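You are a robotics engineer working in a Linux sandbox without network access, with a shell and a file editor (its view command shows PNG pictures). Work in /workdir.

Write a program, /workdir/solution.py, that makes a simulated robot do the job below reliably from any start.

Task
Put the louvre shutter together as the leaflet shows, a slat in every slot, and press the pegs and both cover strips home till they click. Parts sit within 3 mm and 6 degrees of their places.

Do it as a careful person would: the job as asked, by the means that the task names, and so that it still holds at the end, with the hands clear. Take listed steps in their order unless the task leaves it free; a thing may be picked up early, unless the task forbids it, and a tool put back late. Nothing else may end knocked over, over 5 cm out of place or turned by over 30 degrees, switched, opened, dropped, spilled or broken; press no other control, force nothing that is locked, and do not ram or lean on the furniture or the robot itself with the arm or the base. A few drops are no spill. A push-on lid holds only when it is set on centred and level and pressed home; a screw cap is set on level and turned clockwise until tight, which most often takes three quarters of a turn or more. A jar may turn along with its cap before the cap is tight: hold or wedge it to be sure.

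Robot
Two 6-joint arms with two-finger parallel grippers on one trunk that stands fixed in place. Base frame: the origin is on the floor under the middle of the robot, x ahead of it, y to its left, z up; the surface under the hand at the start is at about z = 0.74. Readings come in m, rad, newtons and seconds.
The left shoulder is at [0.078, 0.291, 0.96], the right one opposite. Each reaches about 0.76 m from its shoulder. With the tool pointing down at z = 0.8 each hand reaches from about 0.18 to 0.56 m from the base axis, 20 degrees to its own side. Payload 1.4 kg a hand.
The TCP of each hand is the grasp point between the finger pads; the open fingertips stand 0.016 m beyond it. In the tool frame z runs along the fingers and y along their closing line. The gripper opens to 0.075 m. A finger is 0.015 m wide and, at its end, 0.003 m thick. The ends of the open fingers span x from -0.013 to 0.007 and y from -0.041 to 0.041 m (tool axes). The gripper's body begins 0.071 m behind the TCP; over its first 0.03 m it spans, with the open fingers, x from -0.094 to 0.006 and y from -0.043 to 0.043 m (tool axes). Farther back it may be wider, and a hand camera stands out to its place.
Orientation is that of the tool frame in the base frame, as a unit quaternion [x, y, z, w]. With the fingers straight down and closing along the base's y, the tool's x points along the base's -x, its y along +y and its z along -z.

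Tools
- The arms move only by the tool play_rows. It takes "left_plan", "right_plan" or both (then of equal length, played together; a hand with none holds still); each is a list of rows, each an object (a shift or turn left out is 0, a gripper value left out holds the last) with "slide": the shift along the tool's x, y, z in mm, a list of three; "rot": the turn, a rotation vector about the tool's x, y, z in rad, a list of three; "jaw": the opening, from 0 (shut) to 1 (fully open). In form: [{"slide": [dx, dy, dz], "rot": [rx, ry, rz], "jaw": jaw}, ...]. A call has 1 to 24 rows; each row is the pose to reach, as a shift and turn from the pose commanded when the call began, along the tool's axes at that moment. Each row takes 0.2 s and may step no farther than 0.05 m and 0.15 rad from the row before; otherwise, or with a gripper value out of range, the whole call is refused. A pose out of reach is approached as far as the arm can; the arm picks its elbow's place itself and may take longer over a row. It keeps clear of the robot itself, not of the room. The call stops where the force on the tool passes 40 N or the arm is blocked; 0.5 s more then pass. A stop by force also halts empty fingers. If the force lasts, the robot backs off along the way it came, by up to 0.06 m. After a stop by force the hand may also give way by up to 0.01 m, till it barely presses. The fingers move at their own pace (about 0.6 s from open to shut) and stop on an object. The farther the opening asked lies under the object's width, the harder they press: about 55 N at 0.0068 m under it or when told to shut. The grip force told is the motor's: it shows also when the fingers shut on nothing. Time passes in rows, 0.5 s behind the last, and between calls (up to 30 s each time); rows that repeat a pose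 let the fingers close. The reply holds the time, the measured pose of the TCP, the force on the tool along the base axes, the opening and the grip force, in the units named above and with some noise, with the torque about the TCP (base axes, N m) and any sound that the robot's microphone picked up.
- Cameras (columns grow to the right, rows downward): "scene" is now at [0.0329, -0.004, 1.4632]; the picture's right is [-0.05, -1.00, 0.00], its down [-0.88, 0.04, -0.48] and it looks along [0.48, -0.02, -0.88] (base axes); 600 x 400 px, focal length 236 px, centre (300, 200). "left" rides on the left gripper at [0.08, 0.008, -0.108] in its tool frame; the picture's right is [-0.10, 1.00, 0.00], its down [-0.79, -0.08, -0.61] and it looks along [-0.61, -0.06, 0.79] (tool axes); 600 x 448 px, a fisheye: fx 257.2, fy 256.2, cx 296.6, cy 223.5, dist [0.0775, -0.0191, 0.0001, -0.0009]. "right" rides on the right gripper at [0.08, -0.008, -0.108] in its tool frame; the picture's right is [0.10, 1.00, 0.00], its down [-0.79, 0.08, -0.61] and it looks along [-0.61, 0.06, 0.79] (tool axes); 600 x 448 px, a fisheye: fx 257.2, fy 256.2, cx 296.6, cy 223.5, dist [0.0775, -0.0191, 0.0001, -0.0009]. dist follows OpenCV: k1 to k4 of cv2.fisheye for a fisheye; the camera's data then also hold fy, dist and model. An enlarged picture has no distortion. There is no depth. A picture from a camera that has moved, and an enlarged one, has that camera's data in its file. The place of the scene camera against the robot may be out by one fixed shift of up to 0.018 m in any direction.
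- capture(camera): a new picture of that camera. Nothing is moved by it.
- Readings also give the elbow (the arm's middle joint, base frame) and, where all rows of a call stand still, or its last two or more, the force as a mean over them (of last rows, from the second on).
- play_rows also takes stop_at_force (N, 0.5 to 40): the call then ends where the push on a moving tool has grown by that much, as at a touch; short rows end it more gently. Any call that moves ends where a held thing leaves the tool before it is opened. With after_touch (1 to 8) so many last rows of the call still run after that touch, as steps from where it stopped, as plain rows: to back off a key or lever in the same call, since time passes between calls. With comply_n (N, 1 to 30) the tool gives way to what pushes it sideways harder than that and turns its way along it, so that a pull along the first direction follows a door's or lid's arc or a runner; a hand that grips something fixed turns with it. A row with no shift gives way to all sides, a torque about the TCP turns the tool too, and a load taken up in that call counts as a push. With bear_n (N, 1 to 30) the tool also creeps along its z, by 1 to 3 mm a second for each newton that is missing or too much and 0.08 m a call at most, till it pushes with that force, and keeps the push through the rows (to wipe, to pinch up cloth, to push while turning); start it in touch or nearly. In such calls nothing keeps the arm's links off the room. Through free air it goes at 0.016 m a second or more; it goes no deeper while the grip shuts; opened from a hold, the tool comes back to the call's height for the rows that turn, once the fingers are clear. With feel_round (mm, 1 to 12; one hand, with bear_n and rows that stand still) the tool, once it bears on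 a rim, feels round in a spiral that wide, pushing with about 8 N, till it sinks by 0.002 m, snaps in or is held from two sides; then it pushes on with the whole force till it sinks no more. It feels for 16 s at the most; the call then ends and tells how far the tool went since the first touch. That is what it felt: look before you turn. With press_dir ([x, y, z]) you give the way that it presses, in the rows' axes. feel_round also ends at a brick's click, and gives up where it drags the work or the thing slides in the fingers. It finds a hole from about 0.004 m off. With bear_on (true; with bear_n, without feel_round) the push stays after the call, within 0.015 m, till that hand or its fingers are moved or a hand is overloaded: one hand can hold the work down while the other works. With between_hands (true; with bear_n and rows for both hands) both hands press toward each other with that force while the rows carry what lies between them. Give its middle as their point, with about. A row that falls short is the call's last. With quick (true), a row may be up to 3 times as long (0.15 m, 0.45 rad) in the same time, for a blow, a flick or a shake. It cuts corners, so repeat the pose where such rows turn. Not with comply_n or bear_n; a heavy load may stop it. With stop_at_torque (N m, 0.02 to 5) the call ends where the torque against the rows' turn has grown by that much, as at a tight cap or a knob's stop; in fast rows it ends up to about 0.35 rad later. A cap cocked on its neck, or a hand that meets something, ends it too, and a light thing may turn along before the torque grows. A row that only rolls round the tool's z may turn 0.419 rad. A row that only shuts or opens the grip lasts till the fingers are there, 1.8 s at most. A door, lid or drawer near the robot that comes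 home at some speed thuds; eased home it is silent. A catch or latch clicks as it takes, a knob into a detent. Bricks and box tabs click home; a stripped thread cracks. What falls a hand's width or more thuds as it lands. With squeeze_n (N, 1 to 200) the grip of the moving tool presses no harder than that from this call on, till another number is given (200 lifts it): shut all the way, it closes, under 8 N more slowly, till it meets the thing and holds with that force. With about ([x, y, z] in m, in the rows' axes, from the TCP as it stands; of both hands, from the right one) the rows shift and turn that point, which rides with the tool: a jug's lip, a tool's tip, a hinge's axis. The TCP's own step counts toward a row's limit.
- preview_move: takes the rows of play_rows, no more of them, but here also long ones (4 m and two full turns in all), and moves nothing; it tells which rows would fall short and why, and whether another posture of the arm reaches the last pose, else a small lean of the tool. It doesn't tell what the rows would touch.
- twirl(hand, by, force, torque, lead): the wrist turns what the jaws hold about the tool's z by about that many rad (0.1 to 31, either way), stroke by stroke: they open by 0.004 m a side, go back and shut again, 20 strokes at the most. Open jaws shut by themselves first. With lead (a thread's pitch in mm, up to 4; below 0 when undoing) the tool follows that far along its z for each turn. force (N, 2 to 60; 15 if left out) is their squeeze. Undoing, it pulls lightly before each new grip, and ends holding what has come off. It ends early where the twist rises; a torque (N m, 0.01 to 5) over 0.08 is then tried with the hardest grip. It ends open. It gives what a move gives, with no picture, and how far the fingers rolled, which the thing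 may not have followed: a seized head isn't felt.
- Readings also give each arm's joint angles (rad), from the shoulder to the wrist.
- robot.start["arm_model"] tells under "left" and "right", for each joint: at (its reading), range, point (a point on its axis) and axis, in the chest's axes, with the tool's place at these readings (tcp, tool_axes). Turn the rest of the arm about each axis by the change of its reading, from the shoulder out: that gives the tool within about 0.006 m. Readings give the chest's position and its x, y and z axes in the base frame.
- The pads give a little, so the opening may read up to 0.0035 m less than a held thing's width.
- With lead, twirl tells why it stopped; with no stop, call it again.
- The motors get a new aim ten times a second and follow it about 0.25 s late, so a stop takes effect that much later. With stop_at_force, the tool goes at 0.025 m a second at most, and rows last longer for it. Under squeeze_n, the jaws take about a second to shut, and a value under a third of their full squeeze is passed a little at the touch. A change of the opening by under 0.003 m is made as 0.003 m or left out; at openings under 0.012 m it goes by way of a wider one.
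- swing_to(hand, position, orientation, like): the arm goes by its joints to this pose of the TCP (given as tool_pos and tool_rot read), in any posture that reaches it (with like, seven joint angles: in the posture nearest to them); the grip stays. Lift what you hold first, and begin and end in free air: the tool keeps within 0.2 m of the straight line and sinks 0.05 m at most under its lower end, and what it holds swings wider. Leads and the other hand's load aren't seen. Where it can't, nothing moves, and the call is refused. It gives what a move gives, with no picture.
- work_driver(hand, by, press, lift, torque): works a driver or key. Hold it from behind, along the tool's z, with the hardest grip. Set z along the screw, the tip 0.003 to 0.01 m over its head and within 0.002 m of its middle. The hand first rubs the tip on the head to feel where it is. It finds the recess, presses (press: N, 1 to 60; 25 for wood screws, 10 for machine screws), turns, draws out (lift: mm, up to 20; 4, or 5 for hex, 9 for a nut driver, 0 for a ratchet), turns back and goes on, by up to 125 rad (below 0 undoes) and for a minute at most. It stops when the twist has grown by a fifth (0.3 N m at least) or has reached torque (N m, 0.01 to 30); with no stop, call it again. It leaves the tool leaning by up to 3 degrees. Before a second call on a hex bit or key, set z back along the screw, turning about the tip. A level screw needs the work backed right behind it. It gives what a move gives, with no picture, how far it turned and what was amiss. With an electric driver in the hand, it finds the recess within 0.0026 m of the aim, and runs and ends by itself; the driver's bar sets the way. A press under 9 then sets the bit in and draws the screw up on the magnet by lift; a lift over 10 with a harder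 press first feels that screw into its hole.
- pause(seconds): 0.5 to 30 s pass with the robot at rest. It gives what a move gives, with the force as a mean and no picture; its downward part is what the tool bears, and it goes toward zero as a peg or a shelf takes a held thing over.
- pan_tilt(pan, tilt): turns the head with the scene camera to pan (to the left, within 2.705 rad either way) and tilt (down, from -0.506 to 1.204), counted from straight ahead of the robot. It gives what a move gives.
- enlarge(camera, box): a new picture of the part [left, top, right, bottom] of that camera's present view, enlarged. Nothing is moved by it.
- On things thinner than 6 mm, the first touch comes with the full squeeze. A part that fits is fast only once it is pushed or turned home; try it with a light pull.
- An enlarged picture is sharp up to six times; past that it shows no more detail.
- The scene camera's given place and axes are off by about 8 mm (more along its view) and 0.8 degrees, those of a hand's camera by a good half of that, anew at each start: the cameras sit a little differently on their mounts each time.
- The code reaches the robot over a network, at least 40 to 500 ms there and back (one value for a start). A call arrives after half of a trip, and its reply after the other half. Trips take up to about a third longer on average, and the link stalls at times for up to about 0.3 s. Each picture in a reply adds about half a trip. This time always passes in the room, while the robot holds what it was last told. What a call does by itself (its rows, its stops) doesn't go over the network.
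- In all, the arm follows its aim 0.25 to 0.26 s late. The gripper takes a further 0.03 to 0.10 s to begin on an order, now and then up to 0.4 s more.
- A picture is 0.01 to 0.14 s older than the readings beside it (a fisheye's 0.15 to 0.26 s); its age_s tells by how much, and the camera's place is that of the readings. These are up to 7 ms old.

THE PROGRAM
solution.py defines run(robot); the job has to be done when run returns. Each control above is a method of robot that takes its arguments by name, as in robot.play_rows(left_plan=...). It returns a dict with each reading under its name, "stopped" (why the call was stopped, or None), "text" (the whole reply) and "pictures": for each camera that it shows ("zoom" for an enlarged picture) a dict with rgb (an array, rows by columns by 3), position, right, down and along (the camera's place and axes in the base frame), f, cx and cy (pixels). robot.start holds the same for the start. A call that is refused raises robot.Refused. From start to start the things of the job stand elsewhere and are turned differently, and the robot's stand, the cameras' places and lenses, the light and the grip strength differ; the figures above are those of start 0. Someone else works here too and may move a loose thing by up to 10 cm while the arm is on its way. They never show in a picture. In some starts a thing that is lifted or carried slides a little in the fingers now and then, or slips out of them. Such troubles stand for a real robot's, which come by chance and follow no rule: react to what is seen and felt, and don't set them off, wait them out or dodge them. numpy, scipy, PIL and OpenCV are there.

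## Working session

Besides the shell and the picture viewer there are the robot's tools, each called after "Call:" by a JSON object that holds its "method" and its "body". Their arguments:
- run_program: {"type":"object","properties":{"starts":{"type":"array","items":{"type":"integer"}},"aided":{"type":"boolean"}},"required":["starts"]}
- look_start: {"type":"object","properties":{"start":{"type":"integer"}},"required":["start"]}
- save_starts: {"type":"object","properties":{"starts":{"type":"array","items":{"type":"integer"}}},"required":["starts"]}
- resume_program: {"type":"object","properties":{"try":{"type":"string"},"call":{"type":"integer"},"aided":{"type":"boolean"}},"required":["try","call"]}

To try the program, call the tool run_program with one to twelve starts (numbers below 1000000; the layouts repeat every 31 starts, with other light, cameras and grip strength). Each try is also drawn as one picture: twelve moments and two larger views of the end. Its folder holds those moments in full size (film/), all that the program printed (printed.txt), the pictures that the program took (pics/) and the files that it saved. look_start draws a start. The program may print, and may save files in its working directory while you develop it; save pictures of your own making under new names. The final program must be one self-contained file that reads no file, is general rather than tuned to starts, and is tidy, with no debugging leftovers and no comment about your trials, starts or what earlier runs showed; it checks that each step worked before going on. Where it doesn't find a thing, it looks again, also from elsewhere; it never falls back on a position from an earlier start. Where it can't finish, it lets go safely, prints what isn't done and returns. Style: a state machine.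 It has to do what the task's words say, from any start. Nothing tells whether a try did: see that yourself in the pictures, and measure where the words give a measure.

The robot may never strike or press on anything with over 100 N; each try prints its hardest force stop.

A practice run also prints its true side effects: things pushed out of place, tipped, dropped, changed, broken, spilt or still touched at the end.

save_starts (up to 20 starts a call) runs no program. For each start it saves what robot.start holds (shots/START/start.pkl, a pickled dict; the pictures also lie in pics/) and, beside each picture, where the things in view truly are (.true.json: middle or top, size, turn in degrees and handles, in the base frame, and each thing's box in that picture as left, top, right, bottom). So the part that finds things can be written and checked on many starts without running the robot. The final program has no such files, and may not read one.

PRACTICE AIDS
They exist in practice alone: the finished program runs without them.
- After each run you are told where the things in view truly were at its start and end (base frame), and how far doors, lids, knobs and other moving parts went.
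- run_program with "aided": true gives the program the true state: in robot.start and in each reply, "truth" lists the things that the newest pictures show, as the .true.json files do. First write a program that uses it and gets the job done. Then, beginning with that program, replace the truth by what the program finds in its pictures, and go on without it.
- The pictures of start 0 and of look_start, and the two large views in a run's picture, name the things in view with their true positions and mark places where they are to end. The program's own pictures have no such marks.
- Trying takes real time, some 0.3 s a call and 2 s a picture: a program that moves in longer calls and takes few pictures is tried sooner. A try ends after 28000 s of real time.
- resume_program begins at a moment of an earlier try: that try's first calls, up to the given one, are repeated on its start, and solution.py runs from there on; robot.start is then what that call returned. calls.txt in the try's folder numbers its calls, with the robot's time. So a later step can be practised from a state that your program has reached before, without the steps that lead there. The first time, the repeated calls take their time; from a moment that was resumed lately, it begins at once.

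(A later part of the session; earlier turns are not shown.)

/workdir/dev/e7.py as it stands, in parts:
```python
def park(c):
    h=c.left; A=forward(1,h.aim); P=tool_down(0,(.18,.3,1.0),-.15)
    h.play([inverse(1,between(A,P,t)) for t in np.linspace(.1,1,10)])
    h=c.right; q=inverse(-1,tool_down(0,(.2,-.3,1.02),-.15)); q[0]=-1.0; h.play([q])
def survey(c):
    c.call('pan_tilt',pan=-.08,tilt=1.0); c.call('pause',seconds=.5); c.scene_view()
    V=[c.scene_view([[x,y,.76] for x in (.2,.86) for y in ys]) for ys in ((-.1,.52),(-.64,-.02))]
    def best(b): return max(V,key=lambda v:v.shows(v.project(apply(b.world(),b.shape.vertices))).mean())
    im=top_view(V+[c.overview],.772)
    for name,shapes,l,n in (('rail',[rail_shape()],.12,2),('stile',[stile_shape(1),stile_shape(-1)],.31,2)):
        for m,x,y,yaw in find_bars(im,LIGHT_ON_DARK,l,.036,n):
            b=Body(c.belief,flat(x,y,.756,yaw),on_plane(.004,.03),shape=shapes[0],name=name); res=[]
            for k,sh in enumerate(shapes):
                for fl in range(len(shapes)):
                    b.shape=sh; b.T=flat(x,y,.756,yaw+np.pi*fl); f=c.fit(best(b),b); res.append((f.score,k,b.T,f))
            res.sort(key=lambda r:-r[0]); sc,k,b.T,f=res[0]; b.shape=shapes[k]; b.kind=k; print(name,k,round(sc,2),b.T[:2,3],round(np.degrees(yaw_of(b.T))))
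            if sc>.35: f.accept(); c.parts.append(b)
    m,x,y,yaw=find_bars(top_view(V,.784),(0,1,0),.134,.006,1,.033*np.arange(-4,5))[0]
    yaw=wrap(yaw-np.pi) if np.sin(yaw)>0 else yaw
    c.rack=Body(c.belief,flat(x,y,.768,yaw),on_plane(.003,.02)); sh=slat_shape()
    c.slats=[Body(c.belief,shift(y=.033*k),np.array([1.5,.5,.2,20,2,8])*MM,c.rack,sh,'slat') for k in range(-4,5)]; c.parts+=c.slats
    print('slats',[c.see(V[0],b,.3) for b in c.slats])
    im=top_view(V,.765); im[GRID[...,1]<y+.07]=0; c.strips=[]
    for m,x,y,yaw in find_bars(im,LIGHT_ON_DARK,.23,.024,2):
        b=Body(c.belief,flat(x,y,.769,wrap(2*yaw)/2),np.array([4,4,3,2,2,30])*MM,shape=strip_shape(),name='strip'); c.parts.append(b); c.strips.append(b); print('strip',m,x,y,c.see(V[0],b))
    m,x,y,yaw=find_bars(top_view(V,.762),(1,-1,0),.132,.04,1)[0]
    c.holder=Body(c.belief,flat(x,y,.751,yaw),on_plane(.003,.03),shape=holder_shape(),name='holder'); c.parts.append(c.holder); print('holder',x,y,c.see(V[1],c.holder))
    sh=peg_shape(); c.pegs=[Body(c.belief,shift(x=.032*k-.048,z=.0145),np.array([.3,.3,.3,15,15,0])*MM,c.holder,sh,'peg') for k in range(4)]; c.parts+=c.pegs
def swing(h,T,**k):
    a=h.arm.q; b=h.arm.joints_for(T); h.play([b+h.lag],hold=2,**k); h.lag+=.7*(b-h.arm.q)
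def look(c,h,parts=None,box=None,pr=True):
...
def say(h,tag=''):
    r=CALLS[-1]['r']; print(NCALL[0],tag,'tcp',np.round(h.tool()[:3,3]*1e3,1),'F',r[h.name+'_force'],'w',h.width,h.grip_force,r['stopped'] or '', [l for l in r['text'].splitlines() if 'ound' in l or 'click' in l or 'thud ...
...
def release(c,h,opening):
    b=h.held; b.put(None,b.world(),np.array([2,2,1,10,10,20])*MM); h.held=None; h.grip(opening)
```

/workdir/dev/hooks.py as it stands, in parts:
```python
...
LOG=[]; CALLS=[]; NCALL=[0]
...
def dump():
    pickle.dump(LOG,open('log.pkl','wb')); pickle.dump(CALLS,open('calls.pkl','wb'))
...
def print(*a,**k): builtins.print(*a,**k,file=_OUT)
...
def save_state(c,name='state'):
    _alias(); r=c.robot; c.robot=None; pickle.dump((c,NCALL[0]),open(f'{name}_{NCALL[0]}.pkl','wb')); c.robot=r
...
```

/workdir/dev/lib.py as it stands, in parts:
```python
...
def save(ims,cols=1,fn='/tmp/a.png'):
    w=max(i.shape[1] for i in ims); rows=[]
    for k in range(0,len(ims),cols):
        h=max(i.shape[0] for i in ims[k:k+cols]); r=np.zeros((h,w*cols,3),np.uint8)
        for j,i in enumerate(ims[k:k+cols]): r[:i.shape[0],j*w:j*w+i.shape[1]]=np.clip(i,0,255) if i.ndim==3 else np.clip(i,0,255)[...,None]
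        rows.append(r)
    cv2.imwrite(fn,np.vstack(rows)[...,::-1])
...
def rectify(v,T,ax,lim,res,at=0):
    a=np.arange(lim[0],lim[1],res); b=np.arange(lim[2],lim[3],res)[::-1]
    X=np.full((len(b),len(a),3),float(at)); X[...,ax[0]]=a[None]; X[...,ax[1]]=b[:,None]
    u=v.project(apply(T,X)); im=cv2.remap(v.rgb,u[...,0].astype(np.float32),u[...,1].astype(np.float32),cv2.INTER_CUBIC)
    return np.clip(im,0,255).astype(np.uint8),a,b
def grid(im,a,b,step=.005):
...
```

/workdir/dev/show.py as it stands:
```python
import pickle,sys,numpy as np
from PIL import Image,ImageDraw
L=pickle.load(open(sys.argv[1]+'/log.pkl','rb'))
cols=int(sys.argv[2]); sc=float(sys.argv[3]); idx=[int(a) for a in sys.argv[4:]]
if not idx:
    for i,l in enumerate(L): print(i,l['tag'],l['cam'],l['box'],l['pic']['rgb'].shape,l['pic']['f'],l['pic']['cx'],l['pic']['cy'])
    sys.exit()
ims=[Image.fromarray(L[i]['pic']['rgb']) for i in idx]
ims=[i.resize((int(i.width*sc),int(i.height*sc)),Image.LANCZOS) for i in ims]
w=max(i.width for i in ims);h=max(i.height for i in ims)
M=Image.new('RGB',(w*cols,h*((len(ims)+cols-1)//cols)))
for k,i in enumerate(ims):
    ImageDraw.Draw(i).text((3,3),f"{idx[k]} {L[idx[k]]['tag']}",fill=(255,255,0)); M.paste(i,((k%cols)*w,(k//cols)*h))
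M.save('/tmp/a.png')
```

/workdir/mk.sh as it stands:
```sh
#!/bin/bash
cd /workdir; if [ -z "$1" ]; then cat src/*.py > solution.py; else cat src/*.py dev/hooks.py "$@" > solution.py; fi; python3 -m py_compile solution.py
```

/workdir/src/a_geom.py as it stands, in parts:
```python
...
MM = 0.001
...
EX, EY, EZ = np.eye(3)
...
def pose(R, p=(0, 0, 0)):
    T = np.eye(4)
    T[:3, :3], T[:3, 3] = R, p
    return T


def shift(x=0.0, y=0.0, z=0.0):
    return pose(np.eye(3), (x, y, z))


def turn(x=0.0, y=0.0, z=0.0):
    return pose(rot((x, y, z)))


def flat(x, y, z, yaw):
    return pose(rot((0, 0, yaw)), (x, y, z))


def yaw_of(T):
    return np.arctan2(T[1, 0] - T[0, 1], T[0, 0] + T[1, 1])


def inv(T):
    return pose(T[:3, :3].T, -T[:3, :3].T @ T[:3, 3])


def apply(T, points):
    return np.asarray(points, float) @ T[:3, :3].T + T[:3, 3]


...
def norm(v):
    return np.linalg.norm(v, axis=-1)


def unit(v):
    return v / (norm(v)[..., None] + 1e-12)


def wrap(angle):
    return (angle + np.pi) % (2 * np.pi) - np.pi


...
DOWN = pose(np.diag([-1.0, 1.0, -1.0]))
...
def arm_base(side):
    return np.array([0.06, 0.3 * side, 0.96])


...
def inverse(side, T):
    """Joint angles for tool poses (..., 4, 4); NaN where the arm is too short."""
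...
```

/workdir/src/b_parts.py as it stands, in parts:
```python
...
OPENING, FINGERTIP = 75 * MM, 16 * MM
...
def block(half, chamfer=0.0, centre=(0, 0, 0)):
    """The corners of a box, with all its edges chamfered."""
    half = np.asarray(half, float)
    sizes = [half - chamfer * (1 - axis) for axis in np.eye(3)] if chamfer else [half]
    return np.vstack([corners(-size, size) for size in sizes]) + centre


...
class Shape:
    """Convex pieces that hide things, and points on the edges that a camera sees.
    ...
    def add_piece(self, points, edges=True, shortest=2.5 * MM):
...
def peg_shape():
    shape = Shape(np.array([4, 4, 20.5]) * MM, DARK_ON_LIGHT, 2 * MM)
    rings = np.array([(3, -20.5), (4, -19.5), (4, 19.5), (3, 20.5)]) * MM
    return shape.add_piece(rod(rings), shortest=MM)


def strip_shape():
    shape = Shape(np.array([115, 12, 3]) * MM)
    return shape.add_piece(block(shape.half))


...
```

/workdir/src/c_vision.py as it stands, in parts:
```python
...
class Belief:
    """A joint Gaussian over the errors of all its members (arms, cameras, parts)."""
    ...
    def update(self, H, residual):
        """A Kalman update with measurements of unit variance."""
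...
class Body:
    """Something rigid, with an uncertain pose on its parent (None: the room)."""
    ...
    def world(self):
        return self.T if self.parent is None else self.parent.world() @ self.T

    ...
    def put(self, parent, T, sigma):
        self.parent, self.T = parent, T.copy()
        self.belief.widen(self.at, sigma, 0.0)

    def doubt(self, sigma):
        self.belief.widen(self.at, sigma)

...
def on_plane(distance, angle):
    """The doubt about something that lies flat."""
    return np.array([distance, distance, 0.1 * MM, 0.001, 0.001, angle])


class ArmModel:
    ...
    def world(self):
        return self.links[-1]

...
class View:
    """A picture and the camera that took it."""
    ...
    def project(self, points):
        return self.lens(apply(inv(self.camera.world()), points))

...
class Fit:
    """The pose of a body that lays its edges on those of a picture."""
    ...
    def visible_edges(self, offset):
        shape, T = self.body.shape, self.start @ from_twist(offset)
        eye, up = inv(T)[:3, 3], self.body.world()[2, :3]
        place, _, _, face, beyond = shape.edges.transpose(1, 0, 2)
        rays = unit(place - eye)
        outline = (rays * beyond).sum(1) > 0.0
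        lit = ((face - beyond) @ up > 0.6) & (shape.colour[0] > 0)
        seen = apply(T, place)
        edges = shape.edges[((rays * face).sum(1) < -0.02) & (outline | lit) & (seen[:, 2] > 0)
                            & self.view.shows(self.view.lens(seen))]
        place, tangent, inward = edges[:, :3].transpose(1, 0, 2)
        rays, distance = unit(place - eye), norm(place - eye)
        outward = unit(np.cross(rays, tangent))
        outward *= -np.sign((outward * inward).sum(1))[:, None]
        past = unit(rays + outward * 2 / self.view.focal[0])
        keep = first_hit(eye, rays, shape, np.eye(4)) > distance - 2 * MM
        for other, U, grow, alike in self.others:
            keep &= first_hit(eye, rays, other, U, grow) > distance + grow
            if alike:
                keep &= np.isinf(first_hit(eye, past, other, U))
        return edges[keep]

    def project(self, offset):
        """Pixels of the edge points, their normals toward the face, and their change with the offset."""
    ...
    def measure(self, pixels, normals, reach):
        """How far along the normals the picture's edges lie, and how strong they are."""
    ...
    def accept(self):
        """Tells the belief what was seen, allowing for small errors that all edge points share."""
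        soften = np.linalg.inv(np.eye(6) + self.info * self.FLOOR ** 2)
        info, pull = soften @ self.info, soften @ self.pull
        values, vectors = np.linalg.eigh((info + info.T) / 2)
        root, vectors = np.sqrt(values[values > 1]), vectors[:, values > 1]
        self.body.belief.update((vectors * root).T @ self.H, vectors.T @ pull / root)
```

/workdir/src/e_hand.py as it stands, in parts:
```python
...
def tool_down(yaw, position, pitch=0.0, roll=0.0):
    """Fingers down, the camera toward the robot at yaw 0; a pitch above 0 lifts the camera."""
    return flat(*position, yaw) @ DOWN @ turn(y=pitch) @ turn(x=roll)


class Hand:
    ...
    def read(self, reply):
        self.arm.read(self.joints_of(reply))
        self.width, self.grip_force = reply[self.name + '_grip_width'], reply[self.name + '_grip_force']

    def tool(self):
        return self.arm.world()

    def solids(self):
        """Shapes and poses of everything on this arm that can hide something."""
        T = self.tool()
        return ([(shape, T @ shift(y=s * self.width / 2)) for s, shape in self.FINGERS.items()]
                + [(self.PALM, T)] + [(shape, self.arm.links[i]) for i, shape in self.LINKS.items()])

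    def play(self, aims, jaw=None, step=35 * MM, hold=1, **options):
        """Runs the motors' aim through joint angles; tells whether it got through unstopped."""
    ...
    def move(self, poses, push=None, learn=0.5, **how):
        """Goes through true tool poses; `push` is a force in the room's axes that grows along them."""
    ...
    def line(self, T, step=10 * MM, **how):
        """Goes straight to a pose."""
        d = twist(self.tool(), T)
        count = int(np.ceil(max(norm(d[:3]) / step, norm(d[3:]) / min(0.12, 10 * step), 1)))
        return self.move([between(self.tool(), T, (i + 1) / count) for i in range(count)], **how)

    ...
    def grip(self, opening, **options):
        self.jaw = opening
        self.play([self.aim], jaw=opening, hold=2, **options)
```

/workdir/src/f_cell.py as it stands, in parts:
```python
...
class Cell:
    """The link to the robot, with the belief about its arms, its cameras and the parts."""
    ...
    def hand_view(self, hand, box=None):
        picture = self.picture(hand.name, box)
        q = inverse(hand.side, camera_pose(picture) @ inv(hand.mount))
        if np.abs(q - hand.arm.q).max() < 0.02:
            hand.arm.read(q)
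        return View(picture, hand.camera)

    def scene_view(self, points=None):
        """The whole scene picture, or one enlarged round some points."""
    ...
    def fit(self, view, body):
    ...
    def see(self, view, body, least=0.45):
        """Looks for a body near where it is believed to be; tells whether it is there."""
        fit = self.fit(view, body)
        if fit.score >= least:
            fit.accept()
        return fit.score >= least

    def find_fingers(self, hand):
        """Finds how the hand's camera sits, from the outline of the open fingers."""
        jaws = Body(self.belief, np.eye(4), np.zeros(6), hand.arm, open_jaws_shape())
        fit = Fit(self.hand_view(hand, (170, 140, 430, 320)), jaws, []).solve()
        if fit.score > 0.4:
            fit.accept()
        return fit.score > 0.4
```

```bash
cd /workdir; tail -n +11 runs/017_start16/out.txt; python3 dev/show.py runs/017_start16 3 1 | cut -c1-30 | tr '\n' ';'; python3 dev/show.py runs/017_start16 4 .8 9 10 11 12 13 15 16 17 19 18 20 21
```

```text
11 rail:0.91/186/6.8 stile:0.88/212/1.3 rail:0.89/167/1.8 stile:0.67/120/0.4
14 stile:0.87/359/8.9 rail:0.87/236/7.2 rail:0.93/194/0.4 stile:0.89/67/0.1
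16 strip:0.77/251/6.2 slat:0.87/150/0.5 strip:0.72/178/2.3 slat:0.73/150/0.5 slat:0.71/150/0.8 slat:0.67/150/0.9 slat:0.72/134/0.7 slat:0.89/57/1.2 slat:0.57/106/0.5 slat:0.93/55/0.4 slat:0.80/57/0.3
19 strip:0.91/136/6.1 slat:0.08/150/0.1 strip:0.73/174/2.0 slat:0.20/107/0.2 slat:0.09/150/0.8 slat:0.32/123/1.1 slat:0.63/65/3.3 slat:0.58/111/0.9 slat:0.90/40/0.7 slat:0.72/41/0.5
err [-0.3  0.5 -1.   3.8  2.7 -2.3]
24 gripped tcp [527.  275.3 780.5] F [-0.3, -0.8, 1.3] w 0.0248 52.0  []
err [-0.1  0.5 -0.6  2.3  3.7 -1.8]
26 strip:0.83/135/2.5
[[-0.9999  0.0011  0.011   0.4027]
 [-0.0102  0.2822 -0.9593  0.1016]
 [-0.0042 -0.9594 -0.2821  0.8772]
 [ 0.      0.      0.      1.    ]]
[[-0.0412  0.999  -0.0199  0.4131]
 [-0.9992 -0.0412 -0.0001  0.1456]
 [-0.0009  0.0199  0.9998  0.7679]
 [ 0.      0.      0.      1.    ]]
41 slat:0.88/150/1.5 slat:0.87/140/0.8 slat:0.83/149/0.6 slat:0.92/105/0.3 slat:0.77/149/0.1 slat:0.65/150/0.7 slat:0.91/88/0.1 slat:0.93/64/0.2 slat:0.93/43/0.2
err [ 0.1  0.2 -1.5 -1.6  1.6  1.1]
46 gripped tcp [412.5 146.  786.8] F [-0.2, 0.8, -0.1] w 0.0051 52.3  []
err [ 0.5 -0.1 -0.9  0.3  2.8  0.5]
48 slat:0.91/59/2.4
54  tcp [412.4 146.  787.3] F [0.0, -0.5, 0.7] w 0.0051 51.7  []
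59 holder:0.87/169/2.5
err [ 0.1  0.  -0.1 -1.2  2.9 -0. ]
63 gripped tcp [ 452.8 -400.8  792.6] F [0.8, -0.7, 1.3] w 0.0065 52.3  []
err [ 0.4 -0.7  1.4  2.  -0.1 -1.2]
0 5 scene None (400, 600, 3) 2;1 6 scene [ 85.74611572 127.58;2 7 scene [274.1202902  120.99;3 8 left (170, 140, 430, 320) ;4 9 right (170, 140, 430, 320);5 11 left None (448, 600, 3) 2;6 14 right None (448, 600, 3) ;7 16 left None (448, 600, 3) 2;8 19 left None (448, 600, 3) 2;9 26 left None (448, 600, 3) 2;10 29 right None (448, 600, 3);11 30 scene [190.38130239 167.;12 31 right [436.17805137  41.;13 32 right [324.11990129 198.;14 41 left None (448, 600, 3) ;15 48 left None (448, 600, 3) ;16 49 left (200, 0, 400, 200) ;17 59 right None (448, 600, 3);18 66 right None (448, 600, 3);19 67 right (250, 140, 350, 24;20 70 left None (448, 600, 3) ;21 71 left [138.05319565 131.8;
```

View /tmp/a.png

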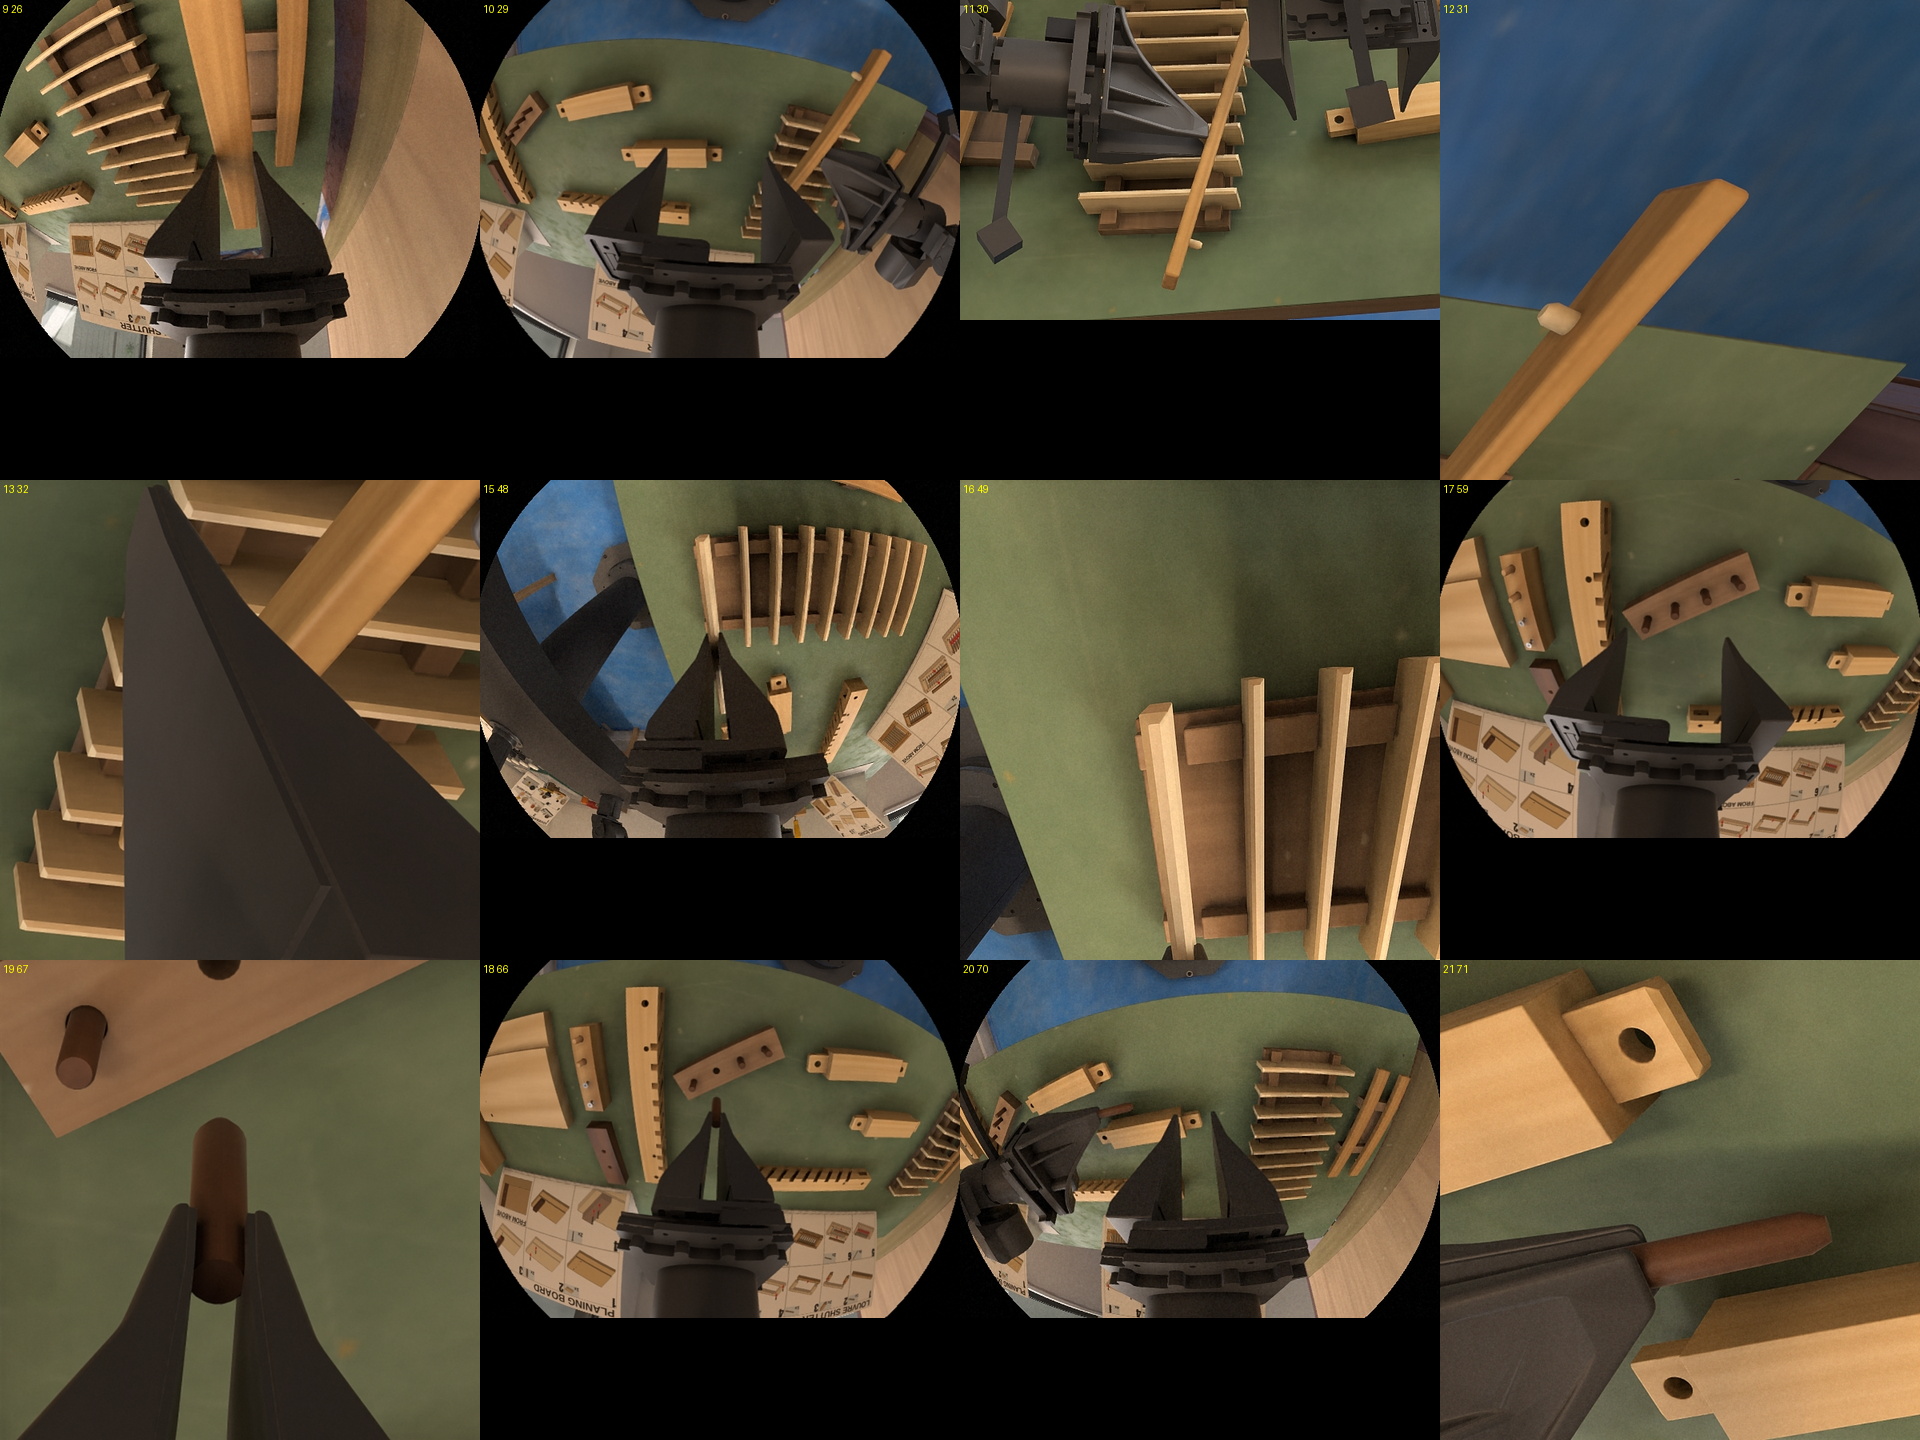

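```bash
cd /workdir; cat >> dev/lib.py <<'E'
import types
def load_state(fn):
    m=types.ModuleType('<run_path>'); m.__dict__.update(globals()); sys.modules['<run_path>']=m
    return pickle.load(open(fn,'rb'))[0]
def log_at(run): return {l['n']:l for l in pickle.load(open(f'/workdir/runs/{run}/log.pkl','rb'))}
E
ls runs/017_start16; cat > dev/m1.py <<'E'
exec(open('/workdir/dev/lib.py').read())
L=log_at('017_start16'); c=load_state('runs/017_start16/state_32.pkl'); s=c.left.held
v=View(L[29]['pic'],c.right.camera)
for b in c.parts[:2]: print(c.see(v,b))
ims=[]
for n,cam in ((30,c.head),(31,c.right.camera)):
    v=View(L[n]['pic'],cam); print(inv(s.world())@v.camera.world()[:,3])
    for at in (0,):
        ims.append(grid(*rectify(v,s.world(),(0,2),(.06,.135,-.03,.02),.0001,at)))
v=View(L[30]['pic'],c.head); ims.append(grid(*rectify(v,s.world(),(0,2),(-.135,-.06,-.03,.02),.0001,0)))
c=load_state('runs/017_start16/state_71.pkl'); b=c.right.held
v=View(L[70]['pic'],c.left.camera)
for p in c.parts[:2]: print(c.see(v,p))
v=View(L[71]['pic'],c.left.camera); print(inv(b.world())@v.camera.world()[:,3],inv(b.world())@c.right.tool())
e=(inv(b.world())@v.camera.world())[:3,3]; T=b.world()@turn(z=np.arctan2(e[1],e[0])+np.pi/2)
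ims.append(grid(*rectify(v,T,(2,0),(-.035,.04,-.025,.025),.0001,0)))
save(ims,2)
E
python3 dev/m1.py
```

```text
calls.pkl
calls.txt
film
film.png
log.pkl
out.txt
pics
printed.txt
solution.py
state_14.pkl
state_32.pkl
state_71.pkl
True
True
[-0.366  -0.5876 -0.0167  1.    ]
[-0.0656 -0.1994 -0.0804  1.    ]
True
True
[ 0.1834 -0.0277 -0.0404  1.    ] [[ 0.5482  0.8363 -0.0017 -0.0003]
 [ 0.8363 -0.5482  0.0011  0.0007]
 [ 0.     -0.002  -1.      0.0271]
 [ 0.      0.      0.      1.    ]]
```

View /tmp/a.png

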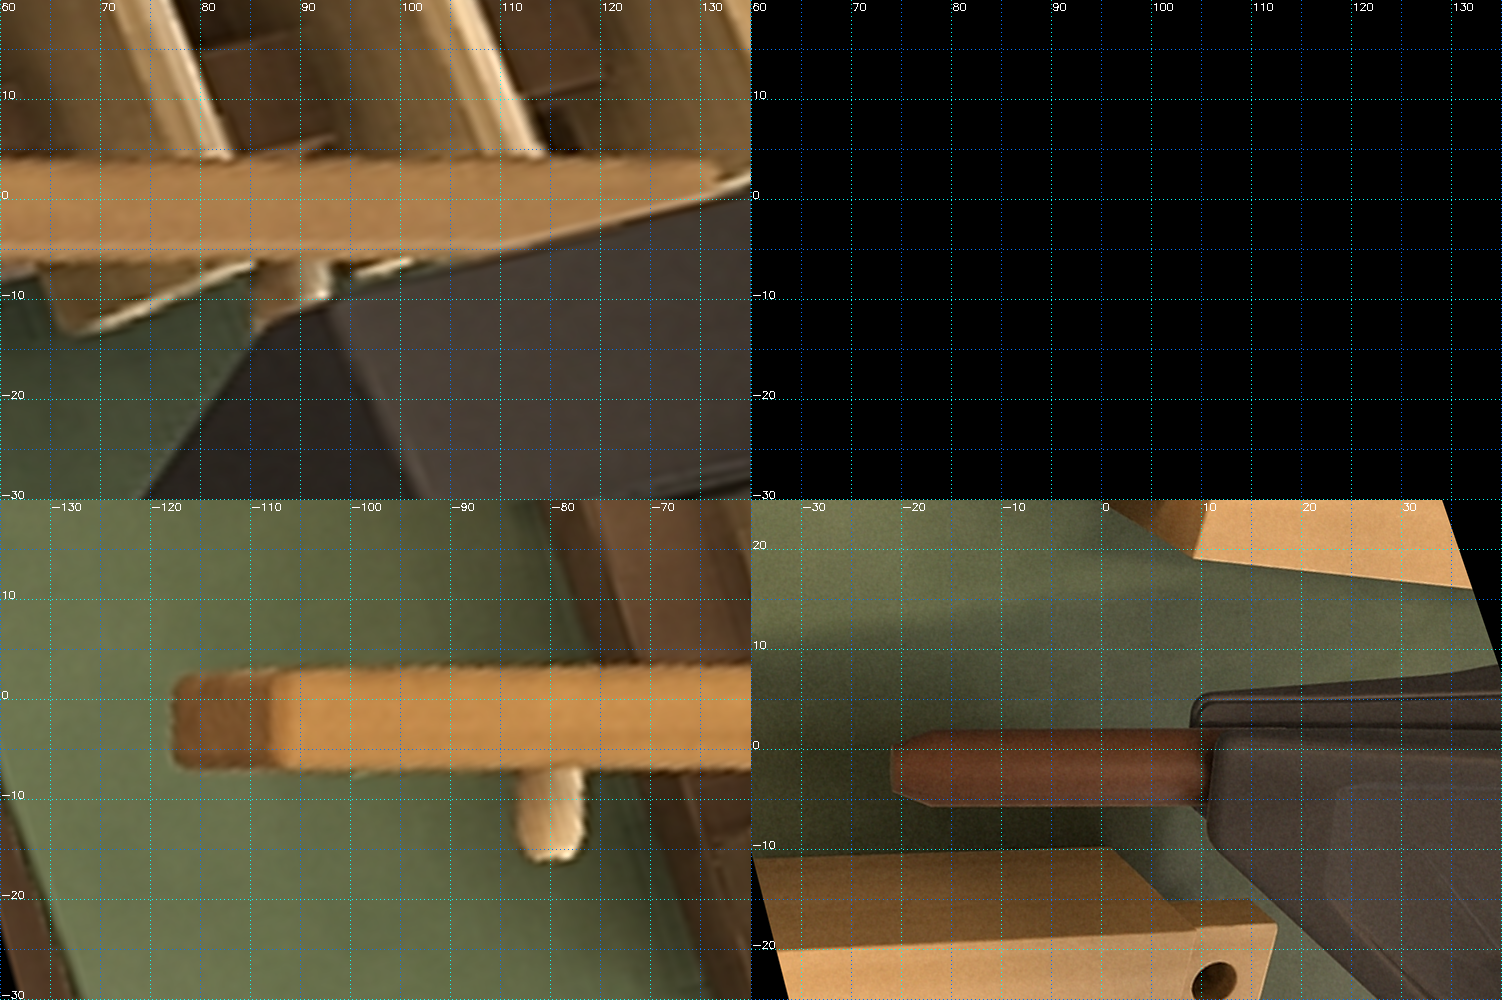

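```bash
cd /workdir; cat > dev/m2.py <<'E'
exec(open('/workdir/dev/lib.py').read())
from scipy.optimize import least_squares
import copy
L=log_at('017_start16'); L2=log_at('016_start16')
def mk(p): 
    s=Shape(np.array(p[:3])/2*MM,(1.0,-0.7,0.0)); s.add_piece(block(s.half,p[3]*MM)); s.colour=np.float32((1,-.6,0)); return s
c=load_state('runs/017_start16/state_14.pkl'); h=c.left; cams=[]
for l in (L[16],L[19],L2[15],L2[17],L[26]):
    h.read(l['r']); c.picture=lambda *a:l['pic']; v=c.hand_view(h)
    o=[]
    for b in c.slats[::-1]*2:
        f=c.fit(v,b)
        if f.score>.5 and f.count>20: f.accept(); o.append(round(f.score,2))
    print(o); cams.append((l,h.camera.world(),[(s,T,.7*MM,False) for s,T in h.solids()],inv(c.rack.world())))
cams=cams[:4]
B=Belief(); p=np.array([236,26,10,1.1]); X=[np.r_[b.T[:2,3]*1e3,770,yaw_of(b.T)*1e3] for b in c.strips]
x=np.r_[p[:3],X[0][:2],X[0][3],X[1][:2],X[1][3],770]
for it in range(6):
    data=[]
    for l,C,oth,_ in cams:
        v=View(l['pic'],Body(B,C,np.zeros(6)))
        for k in range(2):
            b=Body(B,flat(*x[3+3*k:5+3*k]*MM,x[9]*MM,x[5+3*k]*MM),np.zeros(6),shape=mk([*x[:3],1.1])); f=Fit(v,b,oth)
            e=f.edges; eye=inv(f.start)[:3,3]; f.edges=e[((e[:,0]-eye)*e[:,4]).sum(1)>0]
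            px,n,J=f.project(np.zeros(6)); w,s=f.measure(px,n,6 if it<3 else 3); ok=s>10
            data.append((v,k,f.edges[ok,0],(px+w[:,None]*n)[ok],n[ok]))
    x0=x.copy()
    def res(x):
        r=[]
        for v,k,P,u,n in data:
            Q=P+np.sign(P)*(np.abs(P)>x0[:3]/2*MM-.0012)*(x[:3]-x0[:3])/2*MM
            r.append(((v.project(apply(flat(*x[3+3*k:5+3*k]*MM,x[9]*MM,x[5+3*k]*MM),Q))-u)*n).sum(1))
        return np.concatenate(r)
    s=least_squares(res,x,loss='cauchy',f_scale=.5); x=s.x; print(np.round(x,2),np.median(abs(s.fun)))
print(np.sqrt(np.diag(np.linalg.inv(s.jac.T@s.jac)))*.5, np.mean([b.world()[2,3] for b in c.slats]))
ims=[]
l,C,_,_=cams[2]; v=View(l['pic'],Body(B,C,np.zeros(6))); T=flat(*(x[3:5]+x[6:8])/2*MM,.74,x[5]*MM)
ims.append(grid(*rectify(v,T,(0,1),(-.13,.13,-.07,.07),.0003,.025),.01))
T=c.rack.world()@shift(z=-.028); ims.append(grid(*rectify(v,T,(1,0),(-.17,.17,-.08,.08),.0003,.012),.01))
save(ims)
E
python3 dev/m2.py
```

```text
[np.float64(0.93), np.float64(0.94), np.float64(0.83), np.float64(0.58), np.float64(0.74), np.float64(0.7), np.float64(0.72), np.float64(0.73), np.float64(0.88), np.float64(0.93), np.float64(0.94), np.float64(0.82), np.float64(0.59), np.float64(0.74), np.float64(0.7), np.float64(0.72), np.float64(0.74), np.float64(0.88)]
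[np.float64(0.94), np.float64(0.8), np.float64(0.75), np.float64(0.86), np.float64(0.63), np.float64(0.71), np.float64(0.81), np.float64(0.91), np.float64(0.95), np.float64(0.78), np.float64(0.76), np.float64(0.86), np.float64(0.68), np.float64(0.71), np.float64(0.81), np.float64(0.91)]
[np.float64(0.97), np.float64(0.78), np.float64(0.6), np.float64(0.69), np.float64(0.72), np.float64(0.72), np.float64(0.66), np.float64(0.73), np.float64(0.82), np.float64(0.98), np.float64(0.78), np.float64(0.61), np.float64(0.69), np.float64(0.71), np.float64(0.73), np.float64(0.68), np.float64(0.78), np.float64(0.84)]
[np.float64(0.78), np.float64(0.68), np.float64(0.78), np.float64(0.84), np.float64(0.8), np.float64(0.69), np.float64(0.72), np.float64(0.91), np.float64(0.79), np.float64(0.68), np.float64(0.81), np.float64(0.84), np.float64(0.81), np.float64(0.7), np.float64(0.71), np.float64(0.91)]
[np.float64(0.86), np.float64(0.9), np.float64(0.53), np.float64(0.75), np.float64(0.72), np.float64(0.74), np.float64(0.81), np.float64(0.78), np.float64(0.61), np.float64(0.86), np.float64(0.91), np.float64(0.66), np.float64(0.76), np.float64(0.72), np.float64(0.75), np.float64(0.81), np.float64(0.79), np.float64(0.62)]
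[ 267.73   25.31    8.81  518.16  335.55 -130.51  510.6   278.67 -131.23  763.98] 0.15373021592109293
[ 316.59   25.47    8.51  496.17  339.02 -131.12  488.32  281.98 -131.39  763.06] 0.15969573618605026
[ 268.22   25.5     8.38  520.41  335.91 -131.38  512.79  278.8  -131.69  762.87] 0.15622933331564037
[ 314.34   25.5     8.42  497.55  338.95 -131.48  489.76  281.84 -131.52  762.91] 0.15114963323397124
[ 311.54   25.41    8.44  498.87  338.44 -130.53  491.22  281.54 -131.42  762.89] 0.21541539291052103
[ 310.53   25.4     8.5   499.37  338.39 -130.62  491.69  281.48 -131.36  762.86] 0.22039520289425332
[0.6202 0.0654 0.2203 0.3337 0.0898 0.5099 0.2418 0.0401 0.3663 0.1943] 0.7680523066086408
```

```bash
cd /workdir; python3 - <<'E'
s=open('dev/m2.py').read()
s=s[:s.index('B=Belief()')].replace('print(o); ','')+'''
B=Belief(); ims=[]; T=flat(.5305,.302,.74,-.13)
for l,C,_,_ in cams:
    v=View(l['pic'],Body(B,C,np.zeros(6))); print((inv(T)@C)[:3,3]); ims.append(grid(*rectify(v,T,(0,1),(-.135,.135,-.06,.06),.0003,.030),.01))
v=View(cams[2][0]['pic'],Body(B,cams[2][1],np.zeros(6)))
T=c.rack.world()@shift(z=-.028); ims.append(grid(*rectify(v,T,(1,0),(-.17,.17,-.08,.08),.0004,.012),.01))
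c=load_state('runs/017_start16/state_32.pkl'); s=c.left.held
v=View(L[29]['pic'],c.right.camera)
for b in c.parts[:2]: c.see(v,b)
v=View(L[31]['pic'],c.right.camera); ims.append(grid(*rectify(v,s.world(),(0,2),(-.135,-.06,-.03,.02),.0001,0)))
save(ims,2)
'''
open('dev/m3.py','w').write(s)
E
python3 dev/m3.py
```

```text
[-0.1442 -0.0718  0.231 ]
[-0.0956 -0.0203  0.166 ]
[-0.0656 -0.0335  0.2215]
[-0.0998 -0.0194  0.1565]
```

View /tmp/a.png

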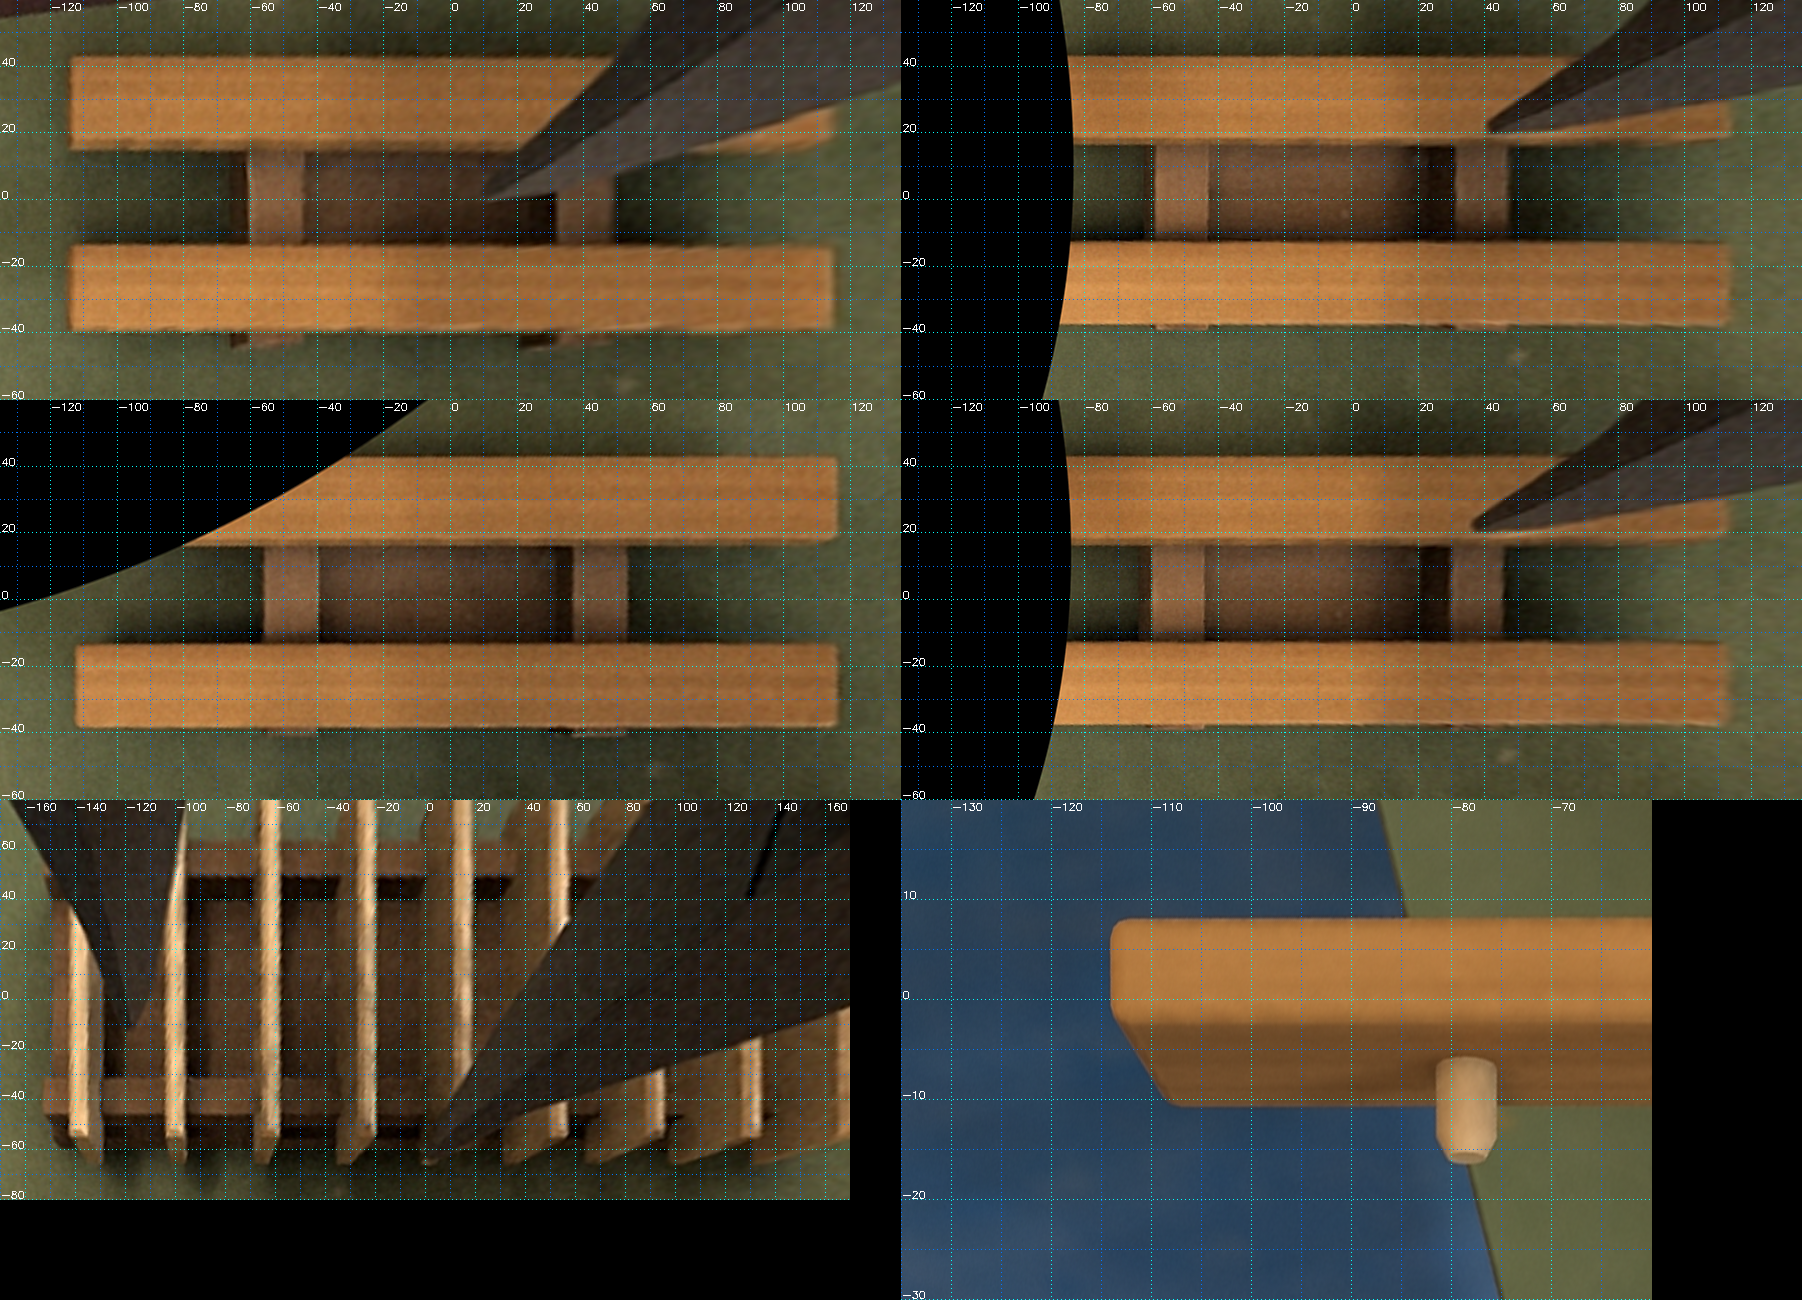

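```bash
cd /workdir; python3 - <<'E'
s=open('src/b_parts.py').read()
s=s.replace("rings = np.array([(3, -20.5), (4, -19.5), (4, 19.5), (3, 20.5)]) * MM","rings = np.array([(2.5, -20.5), (4, -16.5), (4, 20.5)]) * MM")
s=s.replace('''    shape = Shape(np.array([115, 12, 3]) * MM)
    return shape.add_piece(block(shape.half))''','''    shape = Shape(np.array([118, 13, 5]) * MM, (1.0, -0.7, 0.0))
    return shape.add_piece(block(shape.half, 0.9 * MM))''')
open('src/b_parts.py','w').write(s)
s=open('src/c_vision.py').read()
s=s.replace("lit = ((face - beyond) @ up > 0.6) & (shape.colour[0] > 0)","lit = ((face - beyond) @ up > 0.6) & (self.body.name not in ('peg', 'strip'))")
open('src/c_vision.py','w').write(s)
s=open('dev/e7.py').read()
s=s.replace("flat(x,y,.769,wrap(2*yaw)/2),np.array([4,4,3,2,2,30])","flat(x,y,.761,wrap(2*yaw)/2),np.array([4,4,1,2,2,30])")
s+='''
def truth(name='stile'):
    for l in LOG[-1:]: print('truth',[(t['centre'],t['yaw'],t['tilt']) for t in CALLS[-1]['r'].get('truth',[]) if name in t['name']])
def begin(robot):
    c=Cell(robot); park(c); survey(c)
    for h in (c.left,c.right): h.home=h.aim.copy(); c.find_fingers(h)
    h=c.left; swing(h,tool_down(0,(.42,.05,.88))); look(c,h,c.parts[:4]); h.play([h.home])
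    h=c.right; swing(h,tool_down(0,(.42,-.15,.88))); look(c,h,c.parts[:4])
    c.rails=c.parts[:2]; c.A,c.B=sorted(c.parts[2:4],key=lambda b:b.kind); save_state(c)
    return c
'''
open('dev/e7.py','w').write(s)
E
cat > dev/x1.py <<'E'
def run(robot):
    try:
        c=begin(robot); h=c.right; A=c.A; base=arm_base(-1)
        P=min((apply(A.world(),[s,.004,.016]) for s in (-.12,.12)),key=lambda p:norm(p-base)); far=norm((P-base)[:2])>.62
        if far:
          for F in (5,10):
            P=min((apply(A.world(),[s,.004,.016]) for s in (-.12,.12)),key=lambda p:norm(p-base))
            az=np.arctan2(*(P-base)[1::-1]); R=tool_down(az-np.pi/2,(0,0,0),0,-.68); print(R[:3,2],P,norm((P-base)[:2]))
            def T(): return pose(R[:3,:3],min((apply(A.world(),[s,.004,.016]) for s in (-.12,.12)),key=lambda p:norm(p-base)))@shift(z=-.016)
            inw=-unit(np.r_[(P-base)[:2],0])
            swing(h,pose(np.eye(3),inw*.03+EZ*.06)@T()); look(c,h,c.parts[:4]); h.grip(0); print(h.arm.q)
            h.line(shift(z=.012)@T(),hold=2); look(c,h,c.parts[:4]); T0=T(); h.line(T0,.003); say(h,'touch')
            h.move([T0]*3,push=-F*EZ); say(h,'pressed')
            for k in range(1,4):
                h.move([pose(np.eye(3),inw*.015*k)@T0],push=-F*EZ,step=.004); say(h,'drag'); print(A.world()[:3,3])
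            h.move([shift(z=.05)@h.tool()],hold=2); A.doubt(on_plane(.012,.1)); look(c,h,[A]); print(A.world()[:3,3],yaw_of(A.world())); c.scene_view(); h.grip(OPENING);truth()
        else:
          for rho in (.35,.5):
            W=A.world(); sg=np.sign(W[:3,1]@(W[:3,3]-base))
            G=turn(x=sg*rho)@shift(z=.016-.001)@turn(z=0 if W[1,0]<0 else np.pi)@DOWN; print((W@G)[:3,2],inverse(-1,W@G))
            swing(h,W@G@shift(z=-.08),jaw=OPENING); look(c,h,c.parts[:4]); h.line(A.world()@G@shift(z=-.04),hold=2); look(c,h,c.parts[:4]); h.line(A.world()@G@shift(z=-.03),jaw=.056)
            h.line(A.world()@G,.004); say(h,'down'); h.grip(0); say(h,'grip'); c.hand_view(h)
            A.put(h.arm,inv(h.tool())@A.world()@turn(x=sg*rho*.7),np.array([2,3,3,150,30,30])*MM); h.held=A
            h.line(shift(x=-.02,z=.05)@h.tool(),hold=2); say(h,'lifted'); look(c,h,[A]); print(A.T); c.scene_view(); h.grip(0);truth()
            h.line(shift(z=.01)@W@inv(A.T),hold=1) if rho<0 else None
            U=shift(x=-.09)@W; h.line(shift(z=.05)@U@inv(A.T)); h.line(U@inv(A.T),.004); release(c,h,.06); h.line(shift(z=.06)@h.tool(),hold=2); look(c,h,[A])
    except Exception: print(traceback.format_exc())
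    finally: dump()
E
./mk.sh dev/e7.py dev/x1.py
```

```text
(no output)
```

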